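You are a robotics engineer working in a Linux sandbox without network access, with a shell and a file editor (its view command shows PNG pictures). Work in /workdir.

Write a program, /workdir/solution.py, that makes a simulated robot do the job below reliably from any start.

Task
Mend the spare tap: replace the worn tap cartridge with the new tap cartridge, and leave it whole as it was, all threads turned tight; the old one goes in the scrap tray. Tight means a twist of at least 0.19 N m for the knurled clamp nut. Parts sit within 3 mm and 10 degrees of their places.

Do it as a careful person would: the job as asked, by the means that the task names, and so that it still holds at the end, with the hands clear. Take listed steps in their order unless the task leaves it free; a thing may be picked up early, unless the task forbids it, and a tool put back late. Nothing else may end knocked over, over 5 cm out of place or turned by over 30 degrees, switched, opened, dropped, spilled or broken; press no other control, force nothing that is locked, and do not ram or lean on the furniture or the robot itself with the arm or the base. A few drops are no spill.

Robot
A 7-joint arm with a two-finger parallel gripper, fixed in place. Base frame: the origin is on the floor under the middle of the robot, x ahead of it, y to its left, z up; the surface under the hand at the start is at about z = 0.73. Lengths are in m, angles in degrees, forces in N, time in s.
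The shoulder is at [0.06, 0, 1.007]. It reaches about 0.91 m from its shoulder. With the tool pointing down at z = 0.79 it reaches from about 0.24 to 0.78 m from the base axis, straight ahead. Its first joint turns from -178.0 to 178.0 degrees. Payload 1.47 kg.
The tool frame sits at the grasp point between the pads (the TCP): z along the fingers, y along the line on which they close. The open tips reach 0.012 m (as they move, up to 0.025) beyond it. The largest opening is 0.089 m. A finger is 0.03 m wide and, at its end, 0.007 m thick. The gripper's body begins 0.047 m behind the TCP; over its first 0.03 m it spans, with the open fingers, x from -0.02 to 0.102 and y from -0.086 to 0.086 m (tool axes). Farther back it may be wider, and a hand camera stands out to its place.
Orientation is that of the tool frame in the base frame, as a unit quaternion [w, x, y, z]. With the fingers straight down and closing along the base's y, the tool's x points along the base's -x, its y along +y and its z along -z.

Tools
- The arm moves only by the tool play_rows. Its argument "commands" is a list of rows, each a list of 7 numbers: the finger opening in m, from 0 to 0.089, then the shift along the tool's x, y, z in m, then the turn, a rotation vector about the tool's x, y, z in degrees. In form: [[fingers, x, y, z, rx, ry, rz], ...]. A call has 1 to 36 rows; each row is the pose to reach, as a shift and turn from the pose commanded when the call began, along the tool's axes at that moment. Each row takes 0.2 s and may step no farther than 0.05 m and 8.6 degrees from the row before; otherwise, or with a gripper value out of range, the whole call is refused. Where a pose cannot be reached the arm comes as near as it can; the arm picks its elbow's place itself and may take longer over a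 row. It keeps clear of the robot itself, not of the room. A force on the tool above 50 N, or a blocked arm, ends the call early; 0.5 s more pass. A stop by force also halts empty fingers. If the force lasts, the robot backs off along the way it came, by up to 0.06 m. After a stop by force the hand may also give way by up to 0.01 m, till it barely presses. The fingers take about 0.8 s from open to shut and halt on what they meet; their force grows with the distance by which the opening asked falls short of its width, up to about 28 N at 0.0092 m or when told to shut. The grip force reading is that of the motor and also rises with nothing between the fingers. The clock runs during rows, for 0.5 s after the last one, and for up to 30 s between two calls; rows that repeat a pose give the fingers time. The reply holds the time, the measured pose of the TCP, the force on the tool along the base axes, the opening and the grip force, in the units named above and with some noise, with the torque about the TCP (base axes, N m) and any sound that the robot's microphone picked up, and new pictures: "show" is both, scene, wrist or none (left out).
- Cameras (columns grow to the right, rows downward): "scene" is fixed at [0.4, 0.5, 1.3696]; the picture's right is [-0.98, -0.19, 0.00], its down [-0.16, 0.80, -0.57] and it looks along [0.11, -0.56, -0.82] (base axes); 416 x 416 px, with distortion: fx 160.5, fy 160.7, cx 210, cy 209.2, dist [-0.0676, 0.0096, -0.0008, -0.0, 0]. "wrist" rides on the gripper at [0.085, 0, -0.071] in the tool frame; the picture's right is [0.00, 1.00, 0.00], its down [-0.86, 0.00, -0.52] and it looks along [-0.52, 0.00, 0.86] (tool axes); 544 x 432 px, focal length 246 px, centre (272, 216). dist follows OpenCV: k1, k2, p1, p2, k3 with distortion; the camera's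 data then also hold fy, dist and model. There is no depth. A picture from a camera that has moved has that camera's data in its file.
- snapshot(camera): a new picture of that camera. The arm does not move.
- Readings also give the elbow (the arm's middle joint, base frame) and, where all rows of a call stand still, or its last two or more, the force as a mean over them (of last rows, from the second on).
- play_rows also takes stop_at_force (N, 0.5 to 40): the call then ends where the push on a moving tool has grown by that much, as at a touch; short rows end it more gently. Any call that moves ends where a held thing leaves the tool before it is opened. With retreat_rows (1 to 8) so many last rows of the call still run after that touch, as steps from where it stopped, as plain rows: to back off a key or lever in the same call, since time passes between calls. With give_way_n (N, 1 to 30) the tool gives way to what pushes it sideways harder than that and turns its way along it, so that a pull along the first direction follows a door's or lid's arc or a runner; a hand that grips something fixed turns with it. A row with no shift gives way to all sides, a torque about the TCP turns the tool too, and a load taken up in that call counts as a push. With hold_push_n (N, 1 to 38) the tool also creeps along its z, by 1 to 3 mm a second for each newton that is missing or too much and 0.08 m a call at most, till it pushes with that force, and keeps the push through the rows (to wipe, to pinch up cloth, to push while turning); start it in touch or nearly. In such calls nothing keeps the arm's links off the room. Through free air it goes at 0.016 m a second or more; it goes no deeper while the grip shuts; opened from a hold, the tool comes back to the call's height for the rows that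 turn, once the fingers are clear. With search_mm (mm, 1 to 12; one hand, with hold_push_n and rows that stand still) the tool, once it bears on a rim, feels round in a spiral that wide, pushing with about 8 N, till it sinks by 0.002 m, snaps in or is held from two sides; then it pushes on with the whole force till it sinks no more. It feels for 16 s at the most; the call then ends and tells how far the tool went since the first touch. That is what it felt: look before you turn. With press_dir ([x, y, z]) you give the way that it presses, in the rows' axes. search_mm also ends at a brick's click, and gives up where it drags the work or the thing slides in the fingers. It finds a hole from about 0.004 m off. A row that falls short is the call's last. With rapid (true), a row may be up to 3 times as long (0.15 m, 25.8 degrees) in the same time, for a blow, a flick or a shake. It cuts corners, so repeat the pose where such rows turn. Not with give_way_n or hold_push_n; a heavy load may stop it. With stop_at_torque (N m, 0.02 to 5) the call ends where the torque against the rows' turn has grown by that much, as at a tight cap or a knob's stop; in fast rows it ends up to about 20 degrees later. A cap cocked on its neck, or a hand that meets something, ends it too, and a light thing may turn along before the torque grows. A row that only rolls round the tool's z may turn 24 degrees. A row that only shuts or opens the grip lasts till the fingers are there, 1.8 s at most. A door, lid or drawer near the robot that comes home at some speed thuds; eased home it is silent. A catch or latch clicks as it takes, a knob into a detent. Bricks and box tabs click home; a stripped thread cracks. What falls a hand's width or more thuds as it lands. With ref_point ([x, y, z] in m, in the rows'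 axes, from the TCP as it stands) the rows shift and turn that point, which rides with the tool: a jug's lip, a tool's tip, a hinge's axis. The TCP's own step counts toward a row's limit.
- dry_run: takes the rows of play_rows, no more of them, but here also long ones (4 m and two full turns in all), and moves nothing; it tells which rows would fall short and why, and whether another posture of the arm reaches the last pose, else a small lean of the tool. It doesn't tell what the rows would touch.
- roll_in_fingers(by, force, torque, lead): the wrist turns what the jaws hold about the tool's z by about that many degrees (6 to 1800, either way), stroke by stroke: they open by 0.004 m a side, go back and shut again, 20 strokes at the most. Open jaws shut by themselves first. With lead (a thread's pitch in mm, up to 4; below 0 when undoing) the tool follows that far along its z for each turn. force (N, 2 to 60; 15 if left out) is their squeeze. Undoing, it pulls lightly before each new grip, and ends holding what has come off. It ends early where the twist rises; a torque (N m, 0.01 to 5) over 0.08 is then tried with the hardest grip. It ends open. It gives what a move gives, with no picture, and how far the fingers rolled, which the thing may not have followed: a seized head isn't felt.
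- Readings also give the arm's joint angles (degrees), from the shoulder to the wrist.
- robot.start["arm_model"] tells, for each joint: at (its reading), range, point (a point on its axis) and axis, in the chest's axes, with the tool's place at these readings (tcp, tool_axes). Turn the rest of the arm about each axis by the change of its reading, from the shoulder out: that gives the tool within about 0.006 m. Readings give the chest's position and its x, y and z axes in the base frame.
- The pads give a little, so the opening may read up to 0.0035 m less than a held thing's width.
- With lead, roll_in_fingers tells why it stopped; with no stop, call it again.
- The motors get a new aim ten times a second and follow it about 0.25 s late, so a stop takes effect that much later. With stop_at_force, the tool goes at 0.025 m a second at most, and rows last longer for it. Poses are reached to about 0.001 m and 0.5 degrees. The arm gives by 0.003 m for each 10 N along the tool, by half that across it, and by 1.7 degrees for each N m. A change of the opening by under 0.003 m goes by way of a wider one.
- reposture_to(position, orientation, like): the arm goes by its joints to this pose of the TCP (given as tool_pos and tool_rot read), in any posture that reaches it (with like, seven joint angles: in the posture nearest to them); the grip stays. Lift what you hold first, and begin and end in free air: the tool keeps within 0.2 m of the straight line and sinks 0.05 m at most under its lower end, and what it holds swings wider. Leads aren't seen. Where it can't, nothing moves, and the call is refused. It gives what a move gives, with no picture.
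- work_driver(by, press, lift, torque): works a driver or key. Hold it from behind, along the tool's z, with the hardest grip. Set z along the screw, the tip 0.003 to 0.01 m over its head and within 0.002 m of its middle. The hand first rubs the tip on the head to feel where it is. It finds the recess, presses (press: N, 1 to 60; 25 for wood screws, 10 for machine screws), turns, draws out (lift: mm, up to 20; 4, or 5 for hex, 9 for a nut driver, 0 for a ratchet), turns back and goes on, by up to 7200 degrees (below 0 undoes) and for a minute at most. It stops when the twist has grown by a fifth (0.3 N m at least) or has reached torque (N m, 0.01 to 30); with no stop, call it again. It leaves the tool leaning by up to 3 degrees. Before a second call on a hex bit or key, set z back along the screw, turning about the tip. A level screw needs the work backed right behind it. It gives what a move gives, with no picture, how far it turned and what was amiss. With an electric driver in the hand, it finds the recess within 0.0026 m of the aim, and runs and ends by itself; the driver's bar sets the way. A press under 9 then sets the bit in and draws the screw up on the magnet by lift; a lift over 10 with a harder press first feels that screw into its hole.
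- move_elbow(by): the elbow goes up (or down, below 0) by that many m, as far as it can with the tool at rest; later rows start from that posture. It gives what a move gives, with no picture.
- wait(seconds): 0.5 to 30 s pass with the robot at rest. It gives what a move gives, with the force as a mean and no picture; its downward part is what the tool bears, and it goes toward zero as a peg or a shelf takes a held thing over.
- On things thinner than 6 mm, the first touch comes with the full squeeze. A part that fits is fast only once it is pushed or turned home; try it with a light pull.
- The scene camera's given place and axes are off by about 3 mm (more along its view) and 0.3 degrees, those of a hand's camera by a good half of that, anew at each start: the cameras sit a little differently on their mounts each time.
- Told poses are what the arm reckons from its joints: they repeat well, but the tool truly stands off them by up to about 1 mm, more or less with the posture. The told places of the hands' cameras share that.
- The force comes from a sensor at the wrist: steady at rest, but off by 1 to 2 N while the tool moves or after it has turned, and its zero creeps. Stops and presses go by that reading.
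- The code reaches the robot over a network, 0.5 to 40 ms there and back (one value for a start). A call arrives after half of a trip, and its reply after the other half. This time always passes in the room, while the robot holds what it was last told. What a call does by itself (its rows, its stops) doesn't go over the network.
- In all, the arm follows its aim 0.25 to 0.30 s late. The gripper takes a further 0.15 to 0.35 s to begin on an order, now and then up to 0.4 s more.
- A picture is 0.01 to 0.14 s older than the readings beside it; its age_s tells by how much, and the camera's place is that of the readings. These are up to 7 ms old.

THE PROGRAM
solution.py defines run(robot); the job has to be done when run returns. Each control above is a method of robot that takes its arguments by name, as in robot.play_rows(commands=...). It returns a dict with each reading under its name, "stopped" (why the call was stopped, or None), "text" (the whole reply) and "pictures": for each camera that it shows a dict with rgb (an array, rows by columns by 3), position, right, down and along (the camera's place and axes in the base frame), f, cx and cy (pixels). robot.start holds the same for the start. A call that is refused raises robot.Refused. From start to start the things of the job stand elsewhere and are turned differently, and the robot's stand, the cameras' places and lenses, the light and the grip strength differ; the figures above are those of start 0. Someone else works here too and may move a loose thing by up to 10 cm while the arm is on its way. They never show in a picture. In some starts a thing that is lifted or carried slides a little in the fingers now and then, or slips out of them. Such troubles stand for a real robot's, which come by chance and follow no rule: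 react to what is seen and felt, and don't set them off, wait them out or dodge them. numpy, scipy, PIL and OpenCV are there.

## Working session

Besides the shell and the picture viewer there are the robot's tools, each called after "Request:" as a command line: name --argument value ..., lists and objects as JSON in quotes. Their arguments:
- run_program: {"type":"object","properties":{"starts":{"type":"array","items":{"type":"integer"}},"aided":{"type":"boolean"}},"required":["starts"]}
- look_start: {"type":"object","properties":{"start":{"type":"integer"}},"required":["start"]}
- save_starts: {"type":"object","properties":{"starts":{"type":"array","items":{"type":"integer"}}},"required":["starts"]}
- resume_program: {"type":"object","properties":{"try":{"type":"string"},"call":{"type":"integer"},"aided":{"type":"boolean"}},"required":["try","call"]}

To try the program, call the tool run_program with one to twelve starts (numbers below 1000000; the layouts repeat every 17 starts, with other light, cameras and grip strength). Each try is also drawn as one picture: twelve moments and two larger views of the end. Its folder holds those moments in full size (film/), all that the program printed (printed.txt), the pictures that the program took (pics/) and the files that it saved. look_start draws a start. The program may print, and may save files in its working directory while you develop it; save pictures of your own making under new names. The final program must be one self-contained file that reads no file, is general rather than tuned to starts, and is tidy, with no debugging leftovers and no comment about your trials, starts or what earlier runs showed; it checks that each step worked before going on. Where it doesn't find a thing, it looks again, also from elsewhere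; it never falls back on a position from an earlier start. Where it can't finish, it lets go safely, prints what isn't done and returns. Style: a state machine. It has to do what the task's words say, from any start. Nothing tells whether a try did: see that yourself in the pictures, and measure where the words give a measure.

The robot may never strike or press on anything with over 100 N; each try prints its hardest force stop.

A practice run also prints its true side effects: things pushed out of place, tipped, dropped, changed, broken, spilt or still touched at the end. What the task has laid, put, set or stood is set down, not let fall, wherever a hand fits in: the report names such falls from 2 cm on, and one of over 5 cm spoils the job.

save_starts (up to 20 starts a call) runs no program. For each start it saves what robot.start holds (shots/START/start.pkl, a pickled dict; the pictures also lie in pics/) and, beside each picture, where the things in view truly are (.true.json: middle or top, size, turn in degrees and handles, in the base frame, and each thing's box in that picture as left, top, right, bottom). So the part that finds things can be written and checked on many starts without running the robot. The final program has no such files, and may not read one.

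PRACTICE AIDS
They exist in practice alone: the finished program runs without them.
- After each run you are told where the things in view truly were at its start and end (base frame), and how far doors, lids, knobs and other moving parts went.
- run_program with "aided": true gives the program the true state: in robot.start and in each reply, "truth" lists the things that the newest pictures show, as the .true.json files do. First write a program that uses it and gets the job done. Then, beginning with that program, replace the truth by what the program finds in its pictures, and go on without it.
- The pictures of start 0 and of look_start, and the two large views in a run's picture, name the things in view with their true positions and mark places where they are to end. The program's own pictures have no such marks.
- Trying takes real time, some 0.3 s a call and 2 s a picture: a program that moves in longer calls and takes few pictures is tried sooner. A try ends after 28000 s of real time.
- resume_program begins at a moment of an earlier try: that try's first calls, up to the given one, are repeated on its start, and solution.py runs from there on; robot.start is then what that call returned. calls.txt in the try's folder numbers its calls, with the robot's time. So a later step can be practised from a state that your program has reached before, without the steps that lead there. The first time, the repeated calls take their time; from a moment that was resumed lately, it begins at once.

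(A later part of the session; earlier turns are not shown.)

View /workdir/pics/m_wrist0.png

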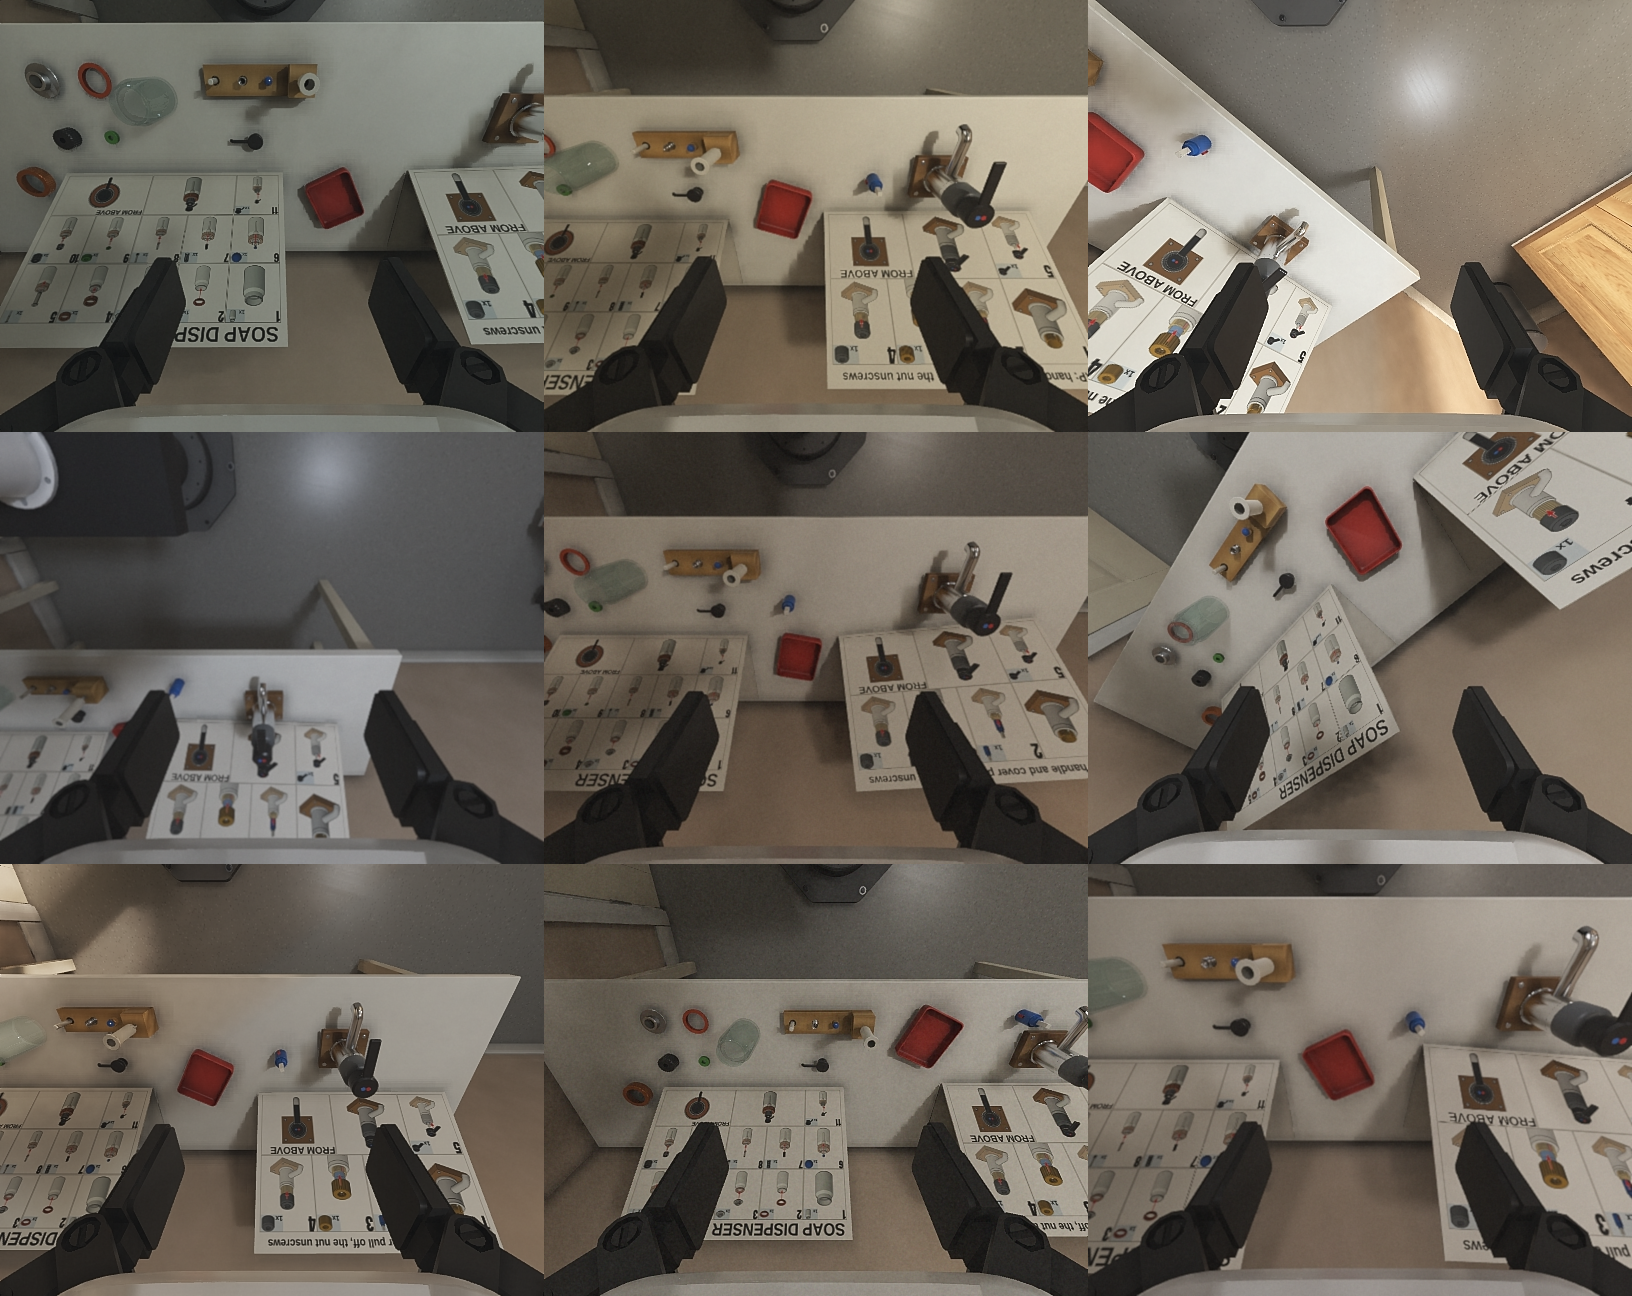

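View /workdir/pics/m_wrist1.png

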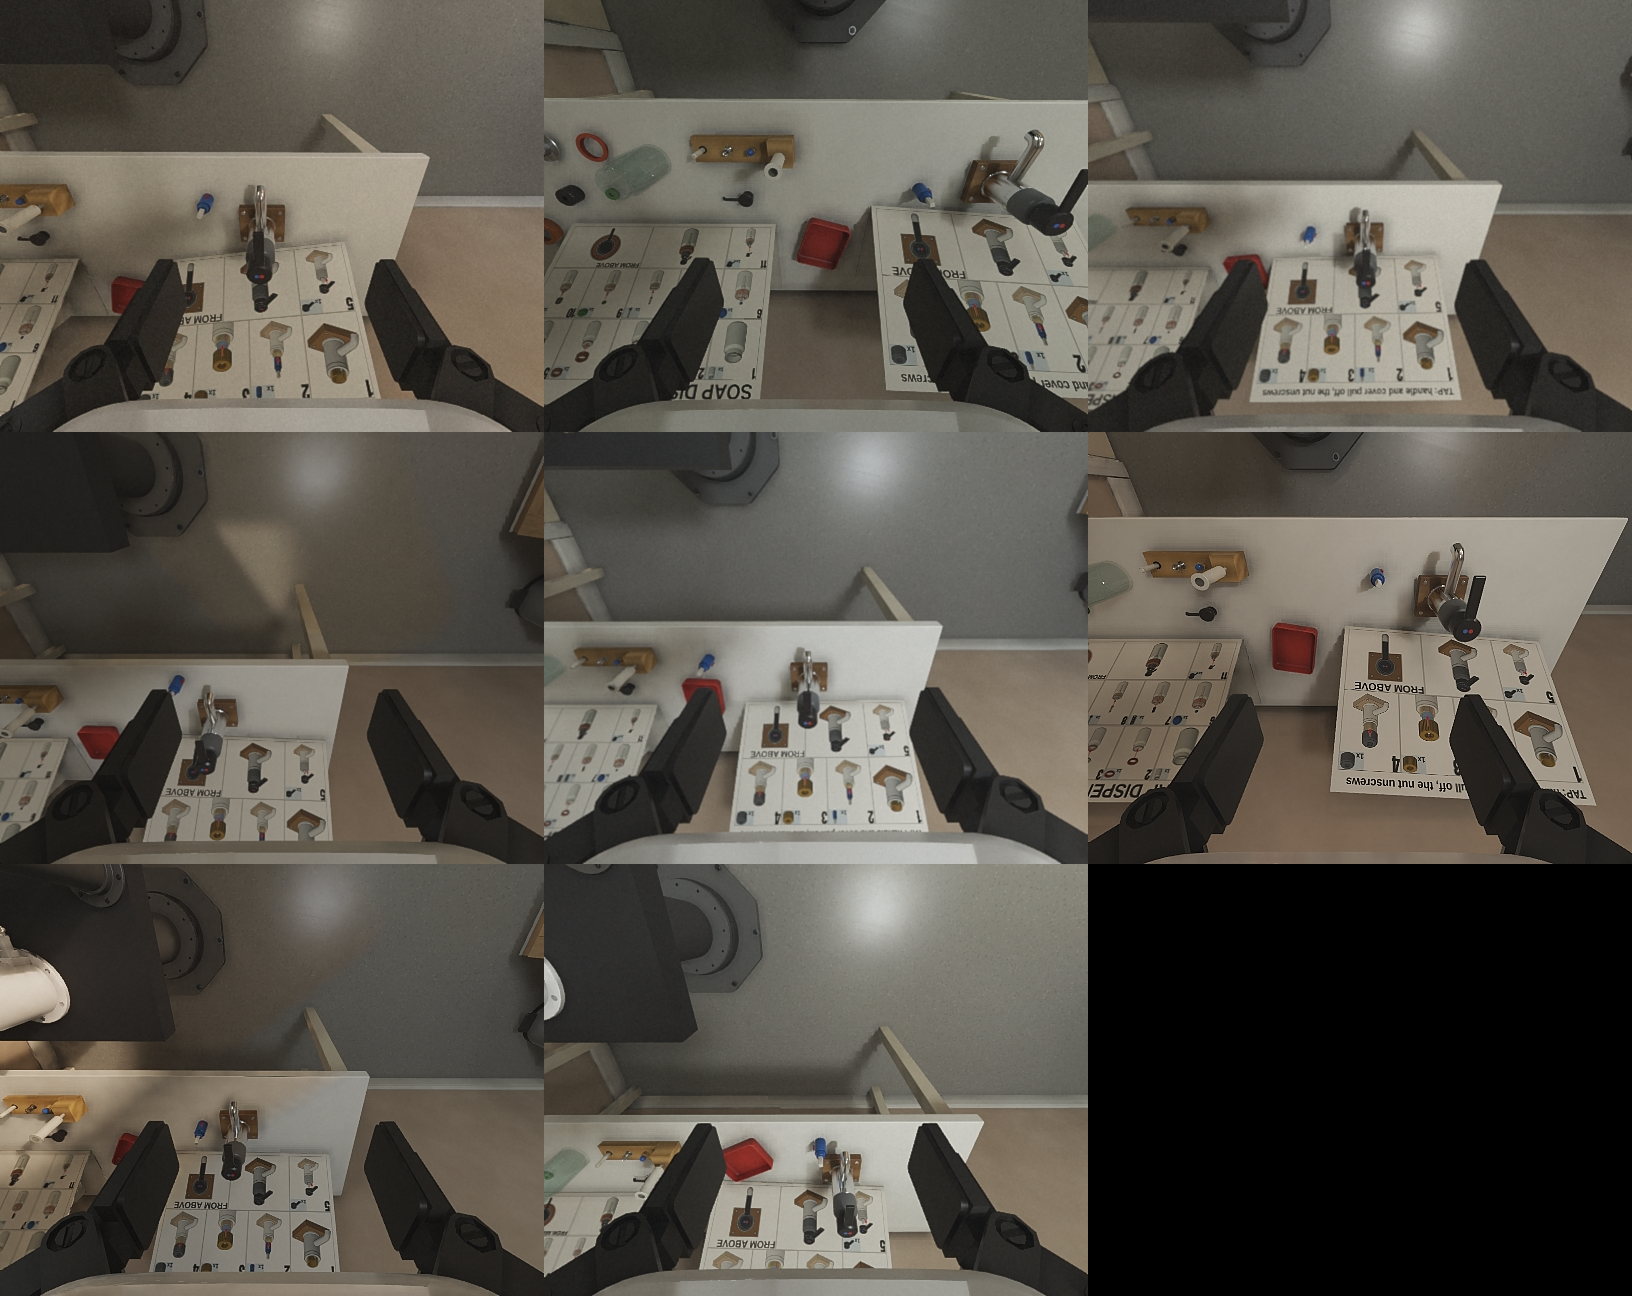

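View /workdir/pics/m_scene0.png

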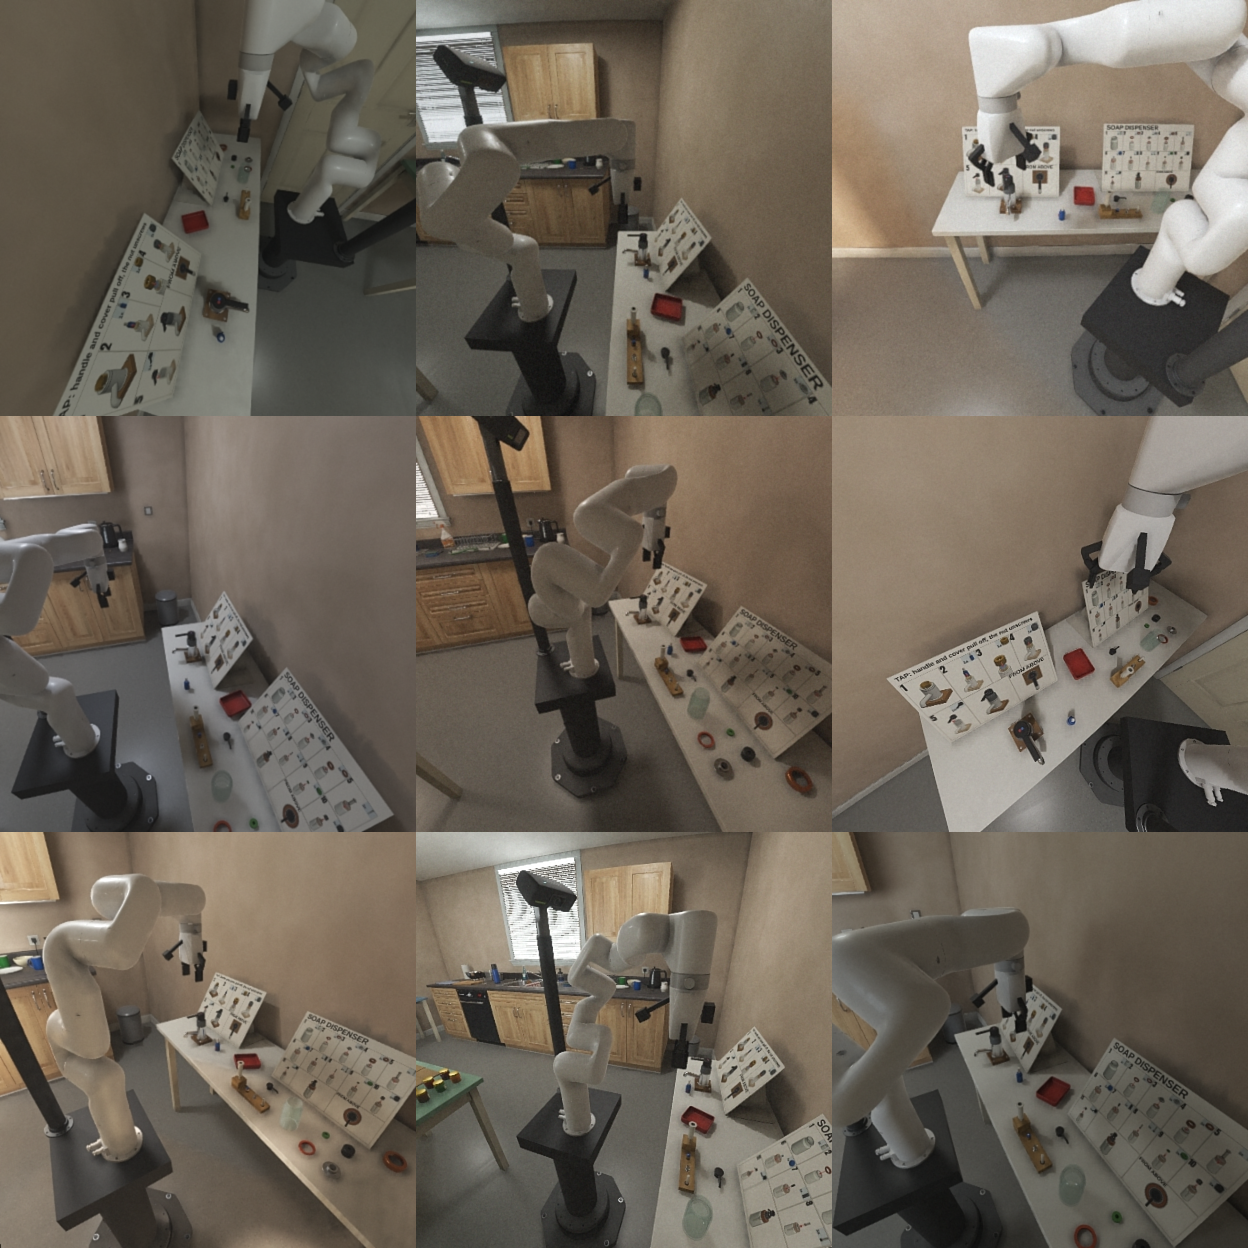

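View /workdir/pics/m_scene1.png

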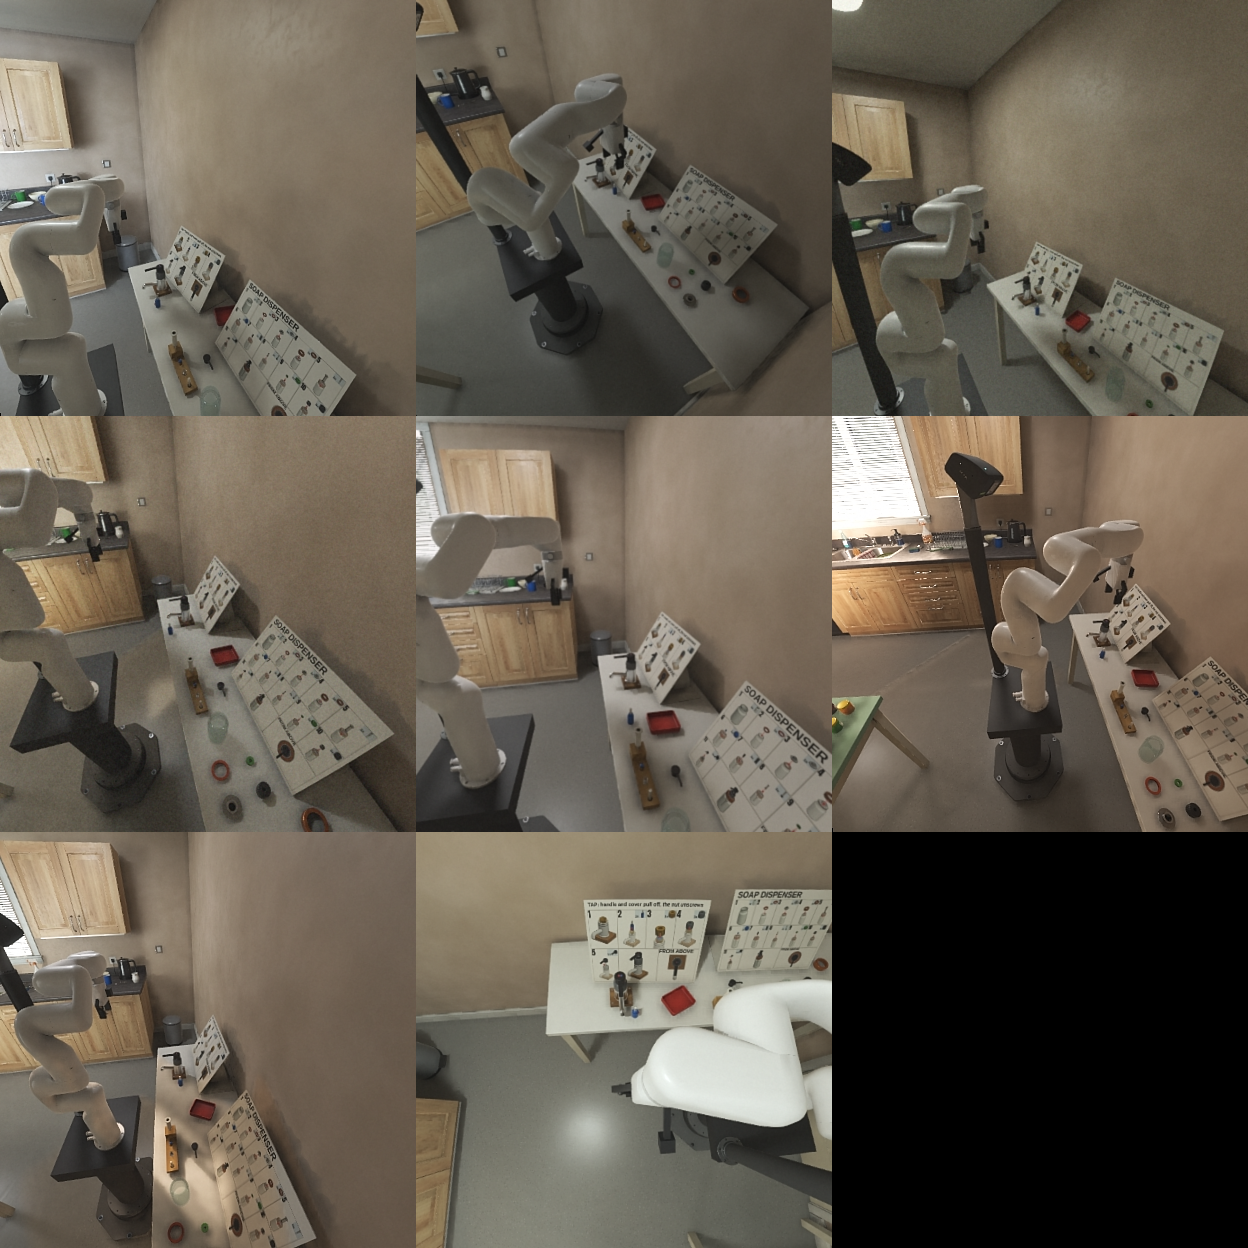

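```bash
cd /workdir; cat > dev/lib0.py <<'E'
import numpy as np, pickle
from scipy.spatial.transform import Rotation as Rot
from PIL import Image
np.set_printoptions(precision=4, suppress=True, linewidth=200)
DOWN = Rot.from_quat([0,1,0,0])
def down(yaw=0., pitch=0.):
    return Rot.from_euler('z', yaw, degrees=True)*Rot.from_euler('y', pitch, degrees=True)*DOWN
CAM_T=np.array([0.085,0,-0.071]); CAM_A=np.array([-0.517,0,0.856])
class Arm:
    def __init__(s, robot):
        s.robot=robot; s.n=0; s.take(robot.start); s.w=0.089 if s.r['grip_width']>0.085 else s.r['grip_width']
    def take(s, r):
        s.r=r; s.p=np.array(r['tool_pos'],float); q=r['tool_rot']; s.R=Rot.from_quat([q[1],q[2],q[3],q[0]])
        if r.get('truth'): s.truth=r['truth']
        return r
    def log(s, tag):
        r=s.r
        extra=[l for l in r['text'].split('\n') if not l.startswith(('time_s','tool_pos','tool_rot','contact_force','wrist_torque','grip_width','finger_force','joint angles','elbow','chest'))]
        e=(s.R*DOWN.inv()).as_euler('ZYX',degrees=True)
        print(tag,'t',r['time_s'],'p',s.p,'e',np.round(e,1),'F',r['contact_force'],'T',r['wrist_torque'],'w',r['grip_width'],'ff',r['finger_force'],'J',r['joint angles'],'stop',r['stopped'],extra)
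    def move(s, p=None, R=None, w=None, step=0.04, astep=8., hold=0, **kw):
        p=s.p if p is None else np.array(p,float); R=s.R if R is None else R
        if w is not None: s.w=w
        while True:
            d=s.R.inv().apply(p-s.p); rv=(s.R.inv()*R).as_rotvec(degrees=True)
            n=max(1,int(np.ceil(max(np.linalg.norm(d)/step,np.linalg.norm(rv)/astep))))
            m=min(n,36-hold)
            rows=[[s.w,*(d*(i+1)/n),*(rv*(i+1)/n)] for i in range(m)]
            rows+= [rows[-1]]*hold
            r=s.take(s.robot.play_rows(commands=[[float(x) for x in q] for q in rows],**kw))
            if m==n or r['stopped']: return r
    def rel(s,d,**kw): return s.move(s.p+np.array(d),**kw)
    def grip(s,w,n=1,**kw):
        s.w=w
        return s.take(s.robot.play_rows(commands=[[w,0,0,0,0,0,0]]*n,**kw))
    def snap(s,name,cam='wrist'):
        r=s.robot.snapshot(camera=cam)
        if 'tool_pos' in r: s.take(r)
        pic=r['pictures'][cam]
        pickle.dump(r,open(f'{name}.pkl','wb'))
        return pic
    def look(s,target,dist,yaw=0,pitch=0):
        R=down(yaw,pitch); c=np.array(target)-R.apply(CAM_A)*dist
        return s.move(c-R.apply(CAM_T),R)
    def thing(s,name):
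        t=s.truth
        if isinstance(t,dict): t=t.get('things',t)
        for x in t:
            if x['name']==name: return x
E
cat dev/lib0.py > solution.py; cat >> solution.py <<'E'
def run(robot):
    a=Arm(robot); print(robot.start.get('truth'))
    tap=np.array(a.thing('tap cover')['centre']); c=np.array(a.thing('tap cartridge')['centre'])
    L=np.array([0.658,0.301,0.863])
    k=0
    for dy in (-0.14,0,0.14):
        a.look(L+[0.03,dy,0.045],0.22,0,-15); a.log('leaf'); a.snap(f'leaf{k}'); k+=1
    for dy in (0.12,-0.12):
        a.move([0.48,0.3+dy,1.0]); 
        a.look(L+[-0.05,dy,-0.06],0.24,0,0); a.log('leaf'); a.snap(f'leaf{k}'); k+=1
        a.move([0.48,0.3+dy,1.0]); 
    a.move([c[0],c[1],0.83],down()); a.snap('c0'); a.log('c0')
    a.move([c[0],c[1],0.83],down(60)); a.snap('c1'); a.log('c1')
    a.move([c[0],c[1],0.83],down(120)); a.snap('c2'); a.log('c2')
    a.move([c[0],c[1],0.95],down(90))
    a.move([tap[0],tap[1],0.95],down(90)); a.snap('t0'); a.log('t0')
    a.move([tap[0],tap[1],0.92],down(0)); a.snap('t1'); a.log('t1')
    a.move([tap[0],tap[1]-0.05,0.95],down(70))
    a.look(tap,0.2,70,-35); a.snap('t2'); a.log('t2')
    print(a.r.keys()); print(a.truth)
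E
```

```text
(no output)
```

Request:
run_program --starts '[1]' --aided true

```text
start 1: the program ran to its end; ended at 31 s after 28 calls; force stops 1, the hardest at 51 N; side effects: none; picture: runs/003_start1/film.png
truly, at the start (base frame, m): tap cartridge middle [0.493, 0.181, 0.764], turned -3.0 degrees; tap cover middle [0.485, 0.3, 0.836], turned -90.0 degrees; tap handle middle [0.456, 0.3, 0.873], turned -90.0 degrees; scrap top [0.556, 0.009, 0.734], turned -109.0 degrees; pump barrel middle [0.425, -0.085, 0.792], turned 0.0 degrees; valve ball middle [0.425, -0.136, 0.761], turned 0.0 degrees; scrap tray middle [0.556, 0.009, 0.742], turned -109.0 degrees; drying block middle [0.425, -0.151, 0.752], turned 90.0 degrees; pump spring middle [0.425, -0.176, 0.749], turned 0.0 degrees; tap leaflet middle [0.658, 0.301, 0.863], turned -90.0 degrees
truly, at the end (base frame, m): tap cartridge middle [0.493, 0.181, 0.764], turned -3.0 degrees; tap cover middle [0.485, 0.3, 0.836], turned -90.0 degrees; tap handle middle [0.486, 0.329, 0.874], turned 178.0 degrees; worn tap cartridge middle [0.483, 0.3, 0.842], turned -94.0 degrees; scrap top [0.556, 0.009, 0.734], turned -109.0 degrees; tap leaflet middle [0.658, 0.301, 0.863], turned -90.0 degrees; scrap tray middle [0.556, 0.009, 0.742], turned -109.0 degrees; pump barrel middle [0.425, -0.085, 0.792], turned 0.0 degrees; drying block middle [0.425, -0.151, 0.752], turned 90.0 degrees; pump head middle [0.52, -0.176, 0.741], turned 0.0 degrees; pump spring middle [0.425, -0.176, 0.749], turned 0.0 degrees
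force on the tool passed its limit at 51 N (the readings are from after the stop); the commanded pose is now the measured one ["joints allow a turn about the tool's z of: [330.0, -50.0]", 'heard: pop, pop', 'stops so far: 1, the hardest at 51 N', 'stopped in row 8: the force on the tool passed its limit at 51 N (the readings are from after the stop); the commanded pose is now the measured one']
t2 t 30.7 p [0.4661 0.2352 0.9153] e [ 70.1 -27.9  -0.1] F [0.1, 0.3, -1.6] T [0.11, -0.09, -0.04] w 0.0888 ff 0.0 J [-56.5, 107.9, 111.8, 134.8, -90.6, 90.1, -175.3] stop None ['out of reach, approached as far as the arm can: row 5 (row 5: joint 7 at its end (1 is at the shoulder); short by 0.011 m and 7.0 degrees)', "joints allow a turn about the tool's z of: [350.0, 0.0]", 'stops so far: 1, the hardest at 51 N']
dict_keys(['stopped', 'text', 'time_s', 'tool_pos', 'tool_rot', 'contact_force', 'wrist_torque', 'grip_width', 'finger_force', 'joint angles', 'elbow', 'out of reach, approached as far as the arm can', "joints allow a turn about the tool's z of", 'chest position', 'chest axes', 'stops so far', 'truth', 'pictures'])
[{'name': 'tap cartridge', 'centre': [0.493, 0.181, 0.764], 'size': [0.025, 0.028, 0.068], 'yaw': -3.0, 'tilt': 0, 'foot_top_z': [0.73, 0.798]}, {'name': 'tap cover', 'centre': [0.485, 0.3, 0.836], 'size': [0.049, 0.049, 0.036], 'yaw': -90.0, 'tilt': 0, 'foot_top_z': [0.818, 0.853]}, {'name': 'tap handle', 'centre': [0.486, 0.329, 0.874], 'size': [0.04, 0.098, 0.026], 'yaw': 178.0, 'tilt': 0, 'foot_top_z': [0.861, 0.887]}, {'name': 'scrap', 'top': [0.556, 0.009, 0.734], 'size': [0.084, 0.104], 'yaw': -109.0}, {'name': 'tap leaflet', 'centre': [0.658, 0.301, 0.863], 'size': [0.42, 0.193, 0.265], 'yaw': -90.0, 'tilt': 0, 'foot_top_z': [0.73, 0.995]}, {'name': 'scrap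 tray', 'centre': [0.556, 0.009, 0.742], 'size': [0.09, 0.11, 0.025], 'yaw': -109.0, 'tilt': 0, 'foot_top_z': [0.73, 0.755]}, {'name': 'pump barrel', 'centre': [0.425, -0.085, 0.792], 'size': [0.025, 0.025, 0.115], 'yaw': 0.0, 'tilt': 0, 'foot_top_z': [0.735, 0.85]}, {'name': 'drying block', 'centre': [0.425, -0.151, 0.752], 'size': [0.172, 0.044, 0.045], 'yaw': 90.0, 'tilt': 0, 'foot_top_z': [0.73, 0.775]}, {'name': 'pump head', 'centre': [0.52, -0.176, 0.741], 'size': [0.028, 0.061, 0.022], 'yaw': 0.0, 'tilt': 0, 'foot_top_z': [0.73, 0.752]}, {'name': 'pump spring', 'centre': [0.425, -0.176, 0.749], 'size': [0.012, 0.012, 0.028], 'yaw': 0.0, 'tilt': 0, 'foot_top_z': [0.735, 0.763]}]
```

```bash
cd /workdir; ls -R runs/003_start1 | head -80; cut -c1-420 runs/003_start1/printed.txt; cat runs/003_start1/calls.txt | cut -c1-200
```

```text
runs/003_start1:
c0.pkl
c1.pkl
c2.pkl
calls.txt
film
film.png
leaf0.pkl
leaf1.pkl
leaf2.pkl
leaf3.pkl
leaf4.pkl
pics
printed.txt
solution.py
t0.pkl
t1.pkl
t2.pkl

runs/003_start1/film:
00_0s.png
01_6s.png
02_6s.png
03_12s.png
04_12s.png
05_19s.png
06_19s.png
07_24s.png
08_24s.png
09_29s.png
10_29s.png
11_31s.png

runs/003_start1/pics:
000_scene.json
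000_scene.png
000_wrist.json
000_wrist.png
002_wrist.json
002_wrist.png
004_wrist.json
004_wrist.png
007_wrist.json
007_wrist.png
010_wrist.json
010_wrist.png
015_wrist.json
015_wrist.png
019_wrist.json
019_wrist.png
021_wrist.json
021_wrist.png
024_wrist.json
024_wrist.png
027_wrist.json
027_wrist.png
029_wrist.json
029_wrist.png
033_wrist.json
033_wrist.png
[{'name': 'tap cartridge', 'centre': [0.493, 0.181, 0.764], 'size': [0.025, 0.028, 0.068], 'yaw': -3.0, 'tilt': 0, 'foot_top_z': [0.73, 0.798]}, {'name': 'tap cover', 'centre': [0.485, 0.3, 0.836], 'size': [0.049, 0.049, 0.036], 'yaw': -90.0, 'tilt': 0, 'foot_top_z': [0.818, 0.854]}, {'name': 'tap handle', 'centre': [0.456, 0.3, 0.873], 'size': [0.04, 0.098, 0.026], 'yaw': -90.0, 'tilt': 0, 'foot_top_z': [0.86, 0.886
leaf t 2.2 p [0.6295 0.1607 1.0139] e [  0.  -14.6  -0.2] F [-0.1, 0.2, -0.2] T [-0.01, -0.02, -0.02] w 0.0888 ff 0.1 J [68.1, 20.4, -59.1, 98.5, 16.8, 57.1, -174.6] stop None ["joints allow a turn about the tool's z of: [360.0, 0.0]"]
leaf t 4.0 p [0.6304 0.3016 1.0143] e [ -0.2 -15.6   0.3] F [-0.2, -0.3, 0.0] T [0.04, -0.04, 0.0] w 0.0888 ff 0.0 J [68.7, 32.2, -52.4, 82.8, 21.3, 62.5, -163.3] stop None ["joints allow a turn about the tool's z of: [360.0, -20.0]"]
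leaf t 6.2 p [0.6304 0.4393 1.0134] e [  0.  -14.5   0. ] F [0.0, 0.1, 0.0] T [-0.01, -0.02, -0.03] w 0.0888 ff 0.0 J [56.3, 54.0, -43.4, 40.3, 26.6, 81.3, -149.8] stop None ["joints allow a turn about the tool's z of: [330.0, -30.0]"]
leaf t 10.4 p [0.5682 0.4211 0.9377] e [ 0.1 -0.1  0.1] F [0.0, -0.1, 0.1] T [0.02, 0.0, 0.0] w 0.0888 ff 0.1 J [62.2, 47.4, -41.0, 61.8, 29.4, 80.1, -153.8] stop None ["joints allow a turn about the tool's z of: [340.0, -20.0]"]
leaf t 15.8 p [0.5692 0.1813 0.9377] e [ 0.1  0.2 -0.1] F [-0.1, 0.1, 0.1] T [-0.01, -0.02, -0.02] w 0.0888 ff 0.1 J [67.9, 24.4, -56.3, 102.1, 22.0, 65.6, -175.6] stop None ["joints allow a turn about the tool's z of: [360.0, 0.0]"]
c0 t 18.6 p [0.4926 0.1791 0.8295] e [-0.   0.2 -0.3] F [0.0, 0.2, -0.2] T [-0.04, 0.0, -0.01] w 0.0888 ff 0.0 J [73.4, 18.6, -52.1, 126.6, 21.0, 44.0, -172.7] stop None ["joints allow a turn about the tool's z of: [360.0, -10.0]"]
c1 t 21.6 p [0.4929 0.1827 0.8299] e [59.7 -0.3  0.1] F [0.0, 0.1, -1.3] T [0.0, -0.05, -0.04] w 0.0888 ff 0.2 J [-51.0, 56.1, 84.9, 122.4, -62.3, 68.5, -175.2] stop None ["joints allow a turn about the tool's z of: [360.0, 0.0]"]
c2 t 23.6 p [0.4936 0.1814 0.8297] e [67.4 -0.3 -0. ] F [0.4, 0.1, -1.5] T [0.0, 0.01, -0.03] w 0.0888 ff 0.0 J [-48.4, 93.3, 101.9, 120.4, -86.7, 101.8, -175.4] stop None ['out of reach, approached as far as the arm can: row 2 (row 2: joint 7 at its end (1 is at the shoulder); short by 0.0 m and 8.0 degrees)', "joints allow a turn about the tool's z of: [350.0, 0.0]"]
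t0 t 25.2 p [0.4925 0.1833 0.8337] e [67.8 -0.1 -0.1] F [0.4, 0.1, -1.3] T [-0.01, -0.01, -0.03] w 0.0888 ff 0.2 J [-47.1, 96.9, 104.4, 120.2, -88.8, 105.8, -175.5] stop None ['out of reach, approached as far as the arm can: row 1 (row 1: joint 7 at its end (1 is at the shoulder); short by 0.031 m and 4.0 degrees)', "joints allow a turn about the tool's z of: [350.0, 0.0]"]
t1 t 27.2 p [0.472  0.2526 0.8778] e [25.5  2.2 -1.6] F [-2.3, -0.1, -0.6] T [0.03, -0.08, 0.05] w 0.0888 ff 0.1 J [-33.7, 89.1, 107.1, 112.4, -81.6, 108.0, -125.4] stop stopped in row 8: the force on the tool passed its limit at 51 N (the readings are from after the stop); the commanded pose is now the measured one ["joints allow a turn about the tool's z of: [330.0, -50.0]", 'heard: pop, pop', 'stops so far: 1, the
t2 t 30.7 p [0.4661 0.2352 0.9153] e [ 70.1 -27.9  -0.1] F [0.1, 0.3, -1.6] T [0.11, -0.09, -0.04] w 0.0888 ff 0.0 J [-56.5, 107.9, 111.8, 134.8, -90.6, 90.1, -175.3] stop None ['out of reach, approached as far as the arm can: row 5 (row 5: joint 7 at its end (1 is at the shoulder); short by 0.011 m and 7.0 degrees)', "joints allow a turn about the tool's z of: [350.0, 0.0]", 'stops so far: 1, the hardest at 51 N']
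dict_keys(['stopped', 'text', 'time_s', 'tool_pos', 'tool_rot', 'contact_force', 'wrist_torque', 'grip_width', 'finger_force', 'joint angles', 'elbow', 'out of reach, approached as far as the arm can', "joints allow a turn about the tool's z of", 'chest position', 'chest axes', 'stops so far', 'truth', 'pictures'])
[{'name': 'tap cartridge', 'centre': [0.493, 0.181, 0.764], 'size': [0.025, 0.028, 0.068], 'yaw': -3.0, 'tilt': 0, 'foot_top_z': [0.73, 0.798]}, {'name': 'tap cover', 'centre': [0.485, 0.3, 0.836], 'size': [0.049, 0.049, 0.036], 'yaw': -90.0, 'tilt': 0, 'foot_top_z': [0.818, 0.853]}, {'name': 'tap handle', 'centre': [0.486, 0.329, 0.874], 'size': [0.04, 0.098, 0.026], 'yaw': 178.0, 'tilt': 0, 'foot_top_z': [0.861, 0.
1 2.2 s play_rows
2 2.2 s snapshot
3 4.0 s play_rows
4 4.0 s snapshot
5 6.2 s play_rows
6 6.2 s snapshot
7 8.4 s play_rows
8 10.4 s play_rows
9 10.4 s snapshot
10 12.5 s play_rows
11 14.4 s play_rows
12 15.8 s play_rows
13 15.8 s snapshot
14 17.0 s play_rows
15 18.6 s play_rows
16 18.6 s snapshot
17 21.6 s play_rows
18 21.6 s snapshot
19 23.6 s play_rows
20 23.6 s snapshot
21 24.4 s play_rows
22 25.2 s play_rows
23 25.2 s snapshot
24 27.2 s play_rows
25 27.2 s snapshot
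26 29.1 s play_rows
27 30.7 s play_rows
28 30.7 s snapshot
```

View /workdir/runs/003_start1/film.png

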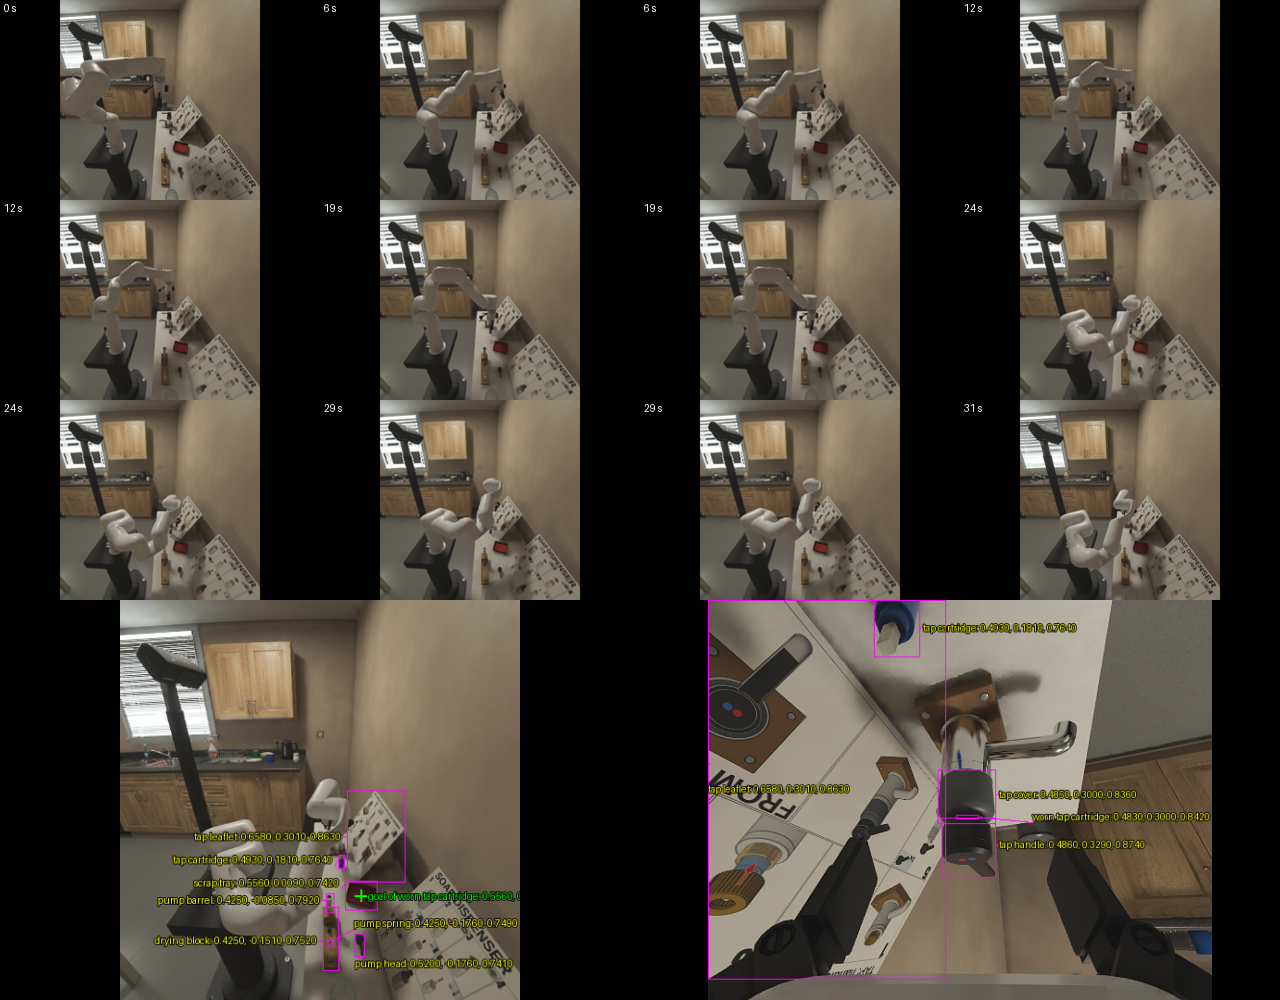

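```bash
cd /workdir; cat > dev/show.py <<'E'
import pickle,sys,numpy as np,cv2
from PIL import Image
# show.py out scale cols [crop x0,y0,x1,y1|-] files
out,scale,cols,crop=sys.argv[1],float(sys.argv[2]),int(sys.argv[3]),sys.argv[4]
ims=[]
for f in sys.argv[5:]:
    if f.endswith('pkl'):
        p=pickle.load(open(f,'rb'))
        p=p.get('pictures',{'wrist':p}); i=(p.get('wrist') or p.get('scene'))['rgb']
    else: i=np.array(Image.open(f).convert('RGB'))
    if crop!='-':
        x0,y0,x1,y1=map(int,crop.split(',')); i=i[y0:y1,x0:x1]
    g=min(2.5,235/max(1,np.percentile(i,99)))
    i=np.clip(i*g,0,255).astype(np.uint8)
    i=cv2.resize(i,None,fx=scale,fy=scale,interpolation=cv2.INTER_CUBIC if scale>=1 else cv2.INTER_AREA)
    cv2.putText(i,'/'.join(f.replace('/pics','').split('/')[-2:]),(3,12),0,0.4,(255,255,0),1)
    ims.append(i)
H=max(i.shape[0] for i in ims);W=max(i.shape[1] for i in ims)
m=np.zeros((-(-len(ims)//cols)*H,cols*W,3),np.uint8)
for j,i in enumerate(ims): m[j//cols*H:j//cols*H+i.shape[0],j%cols*W:j%cols*W+i.shape[1]]=i
Image.fromarray(m).save(f'/workdir/pics/{out}.png')
E
python3 dev/show.py a 1.8 2 - runs/003_start1/leaf{0,1,2,3}.pkl;python3 dev/show.py b 1.6 2 - runs/003_start1/{leaf4,c0,c1,t2}.pkl; python3 -c "
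from PIL import Image
Image.open('pics/a.png').rotate(180).save('pics/a.png')"
```

```text
(no output)
```

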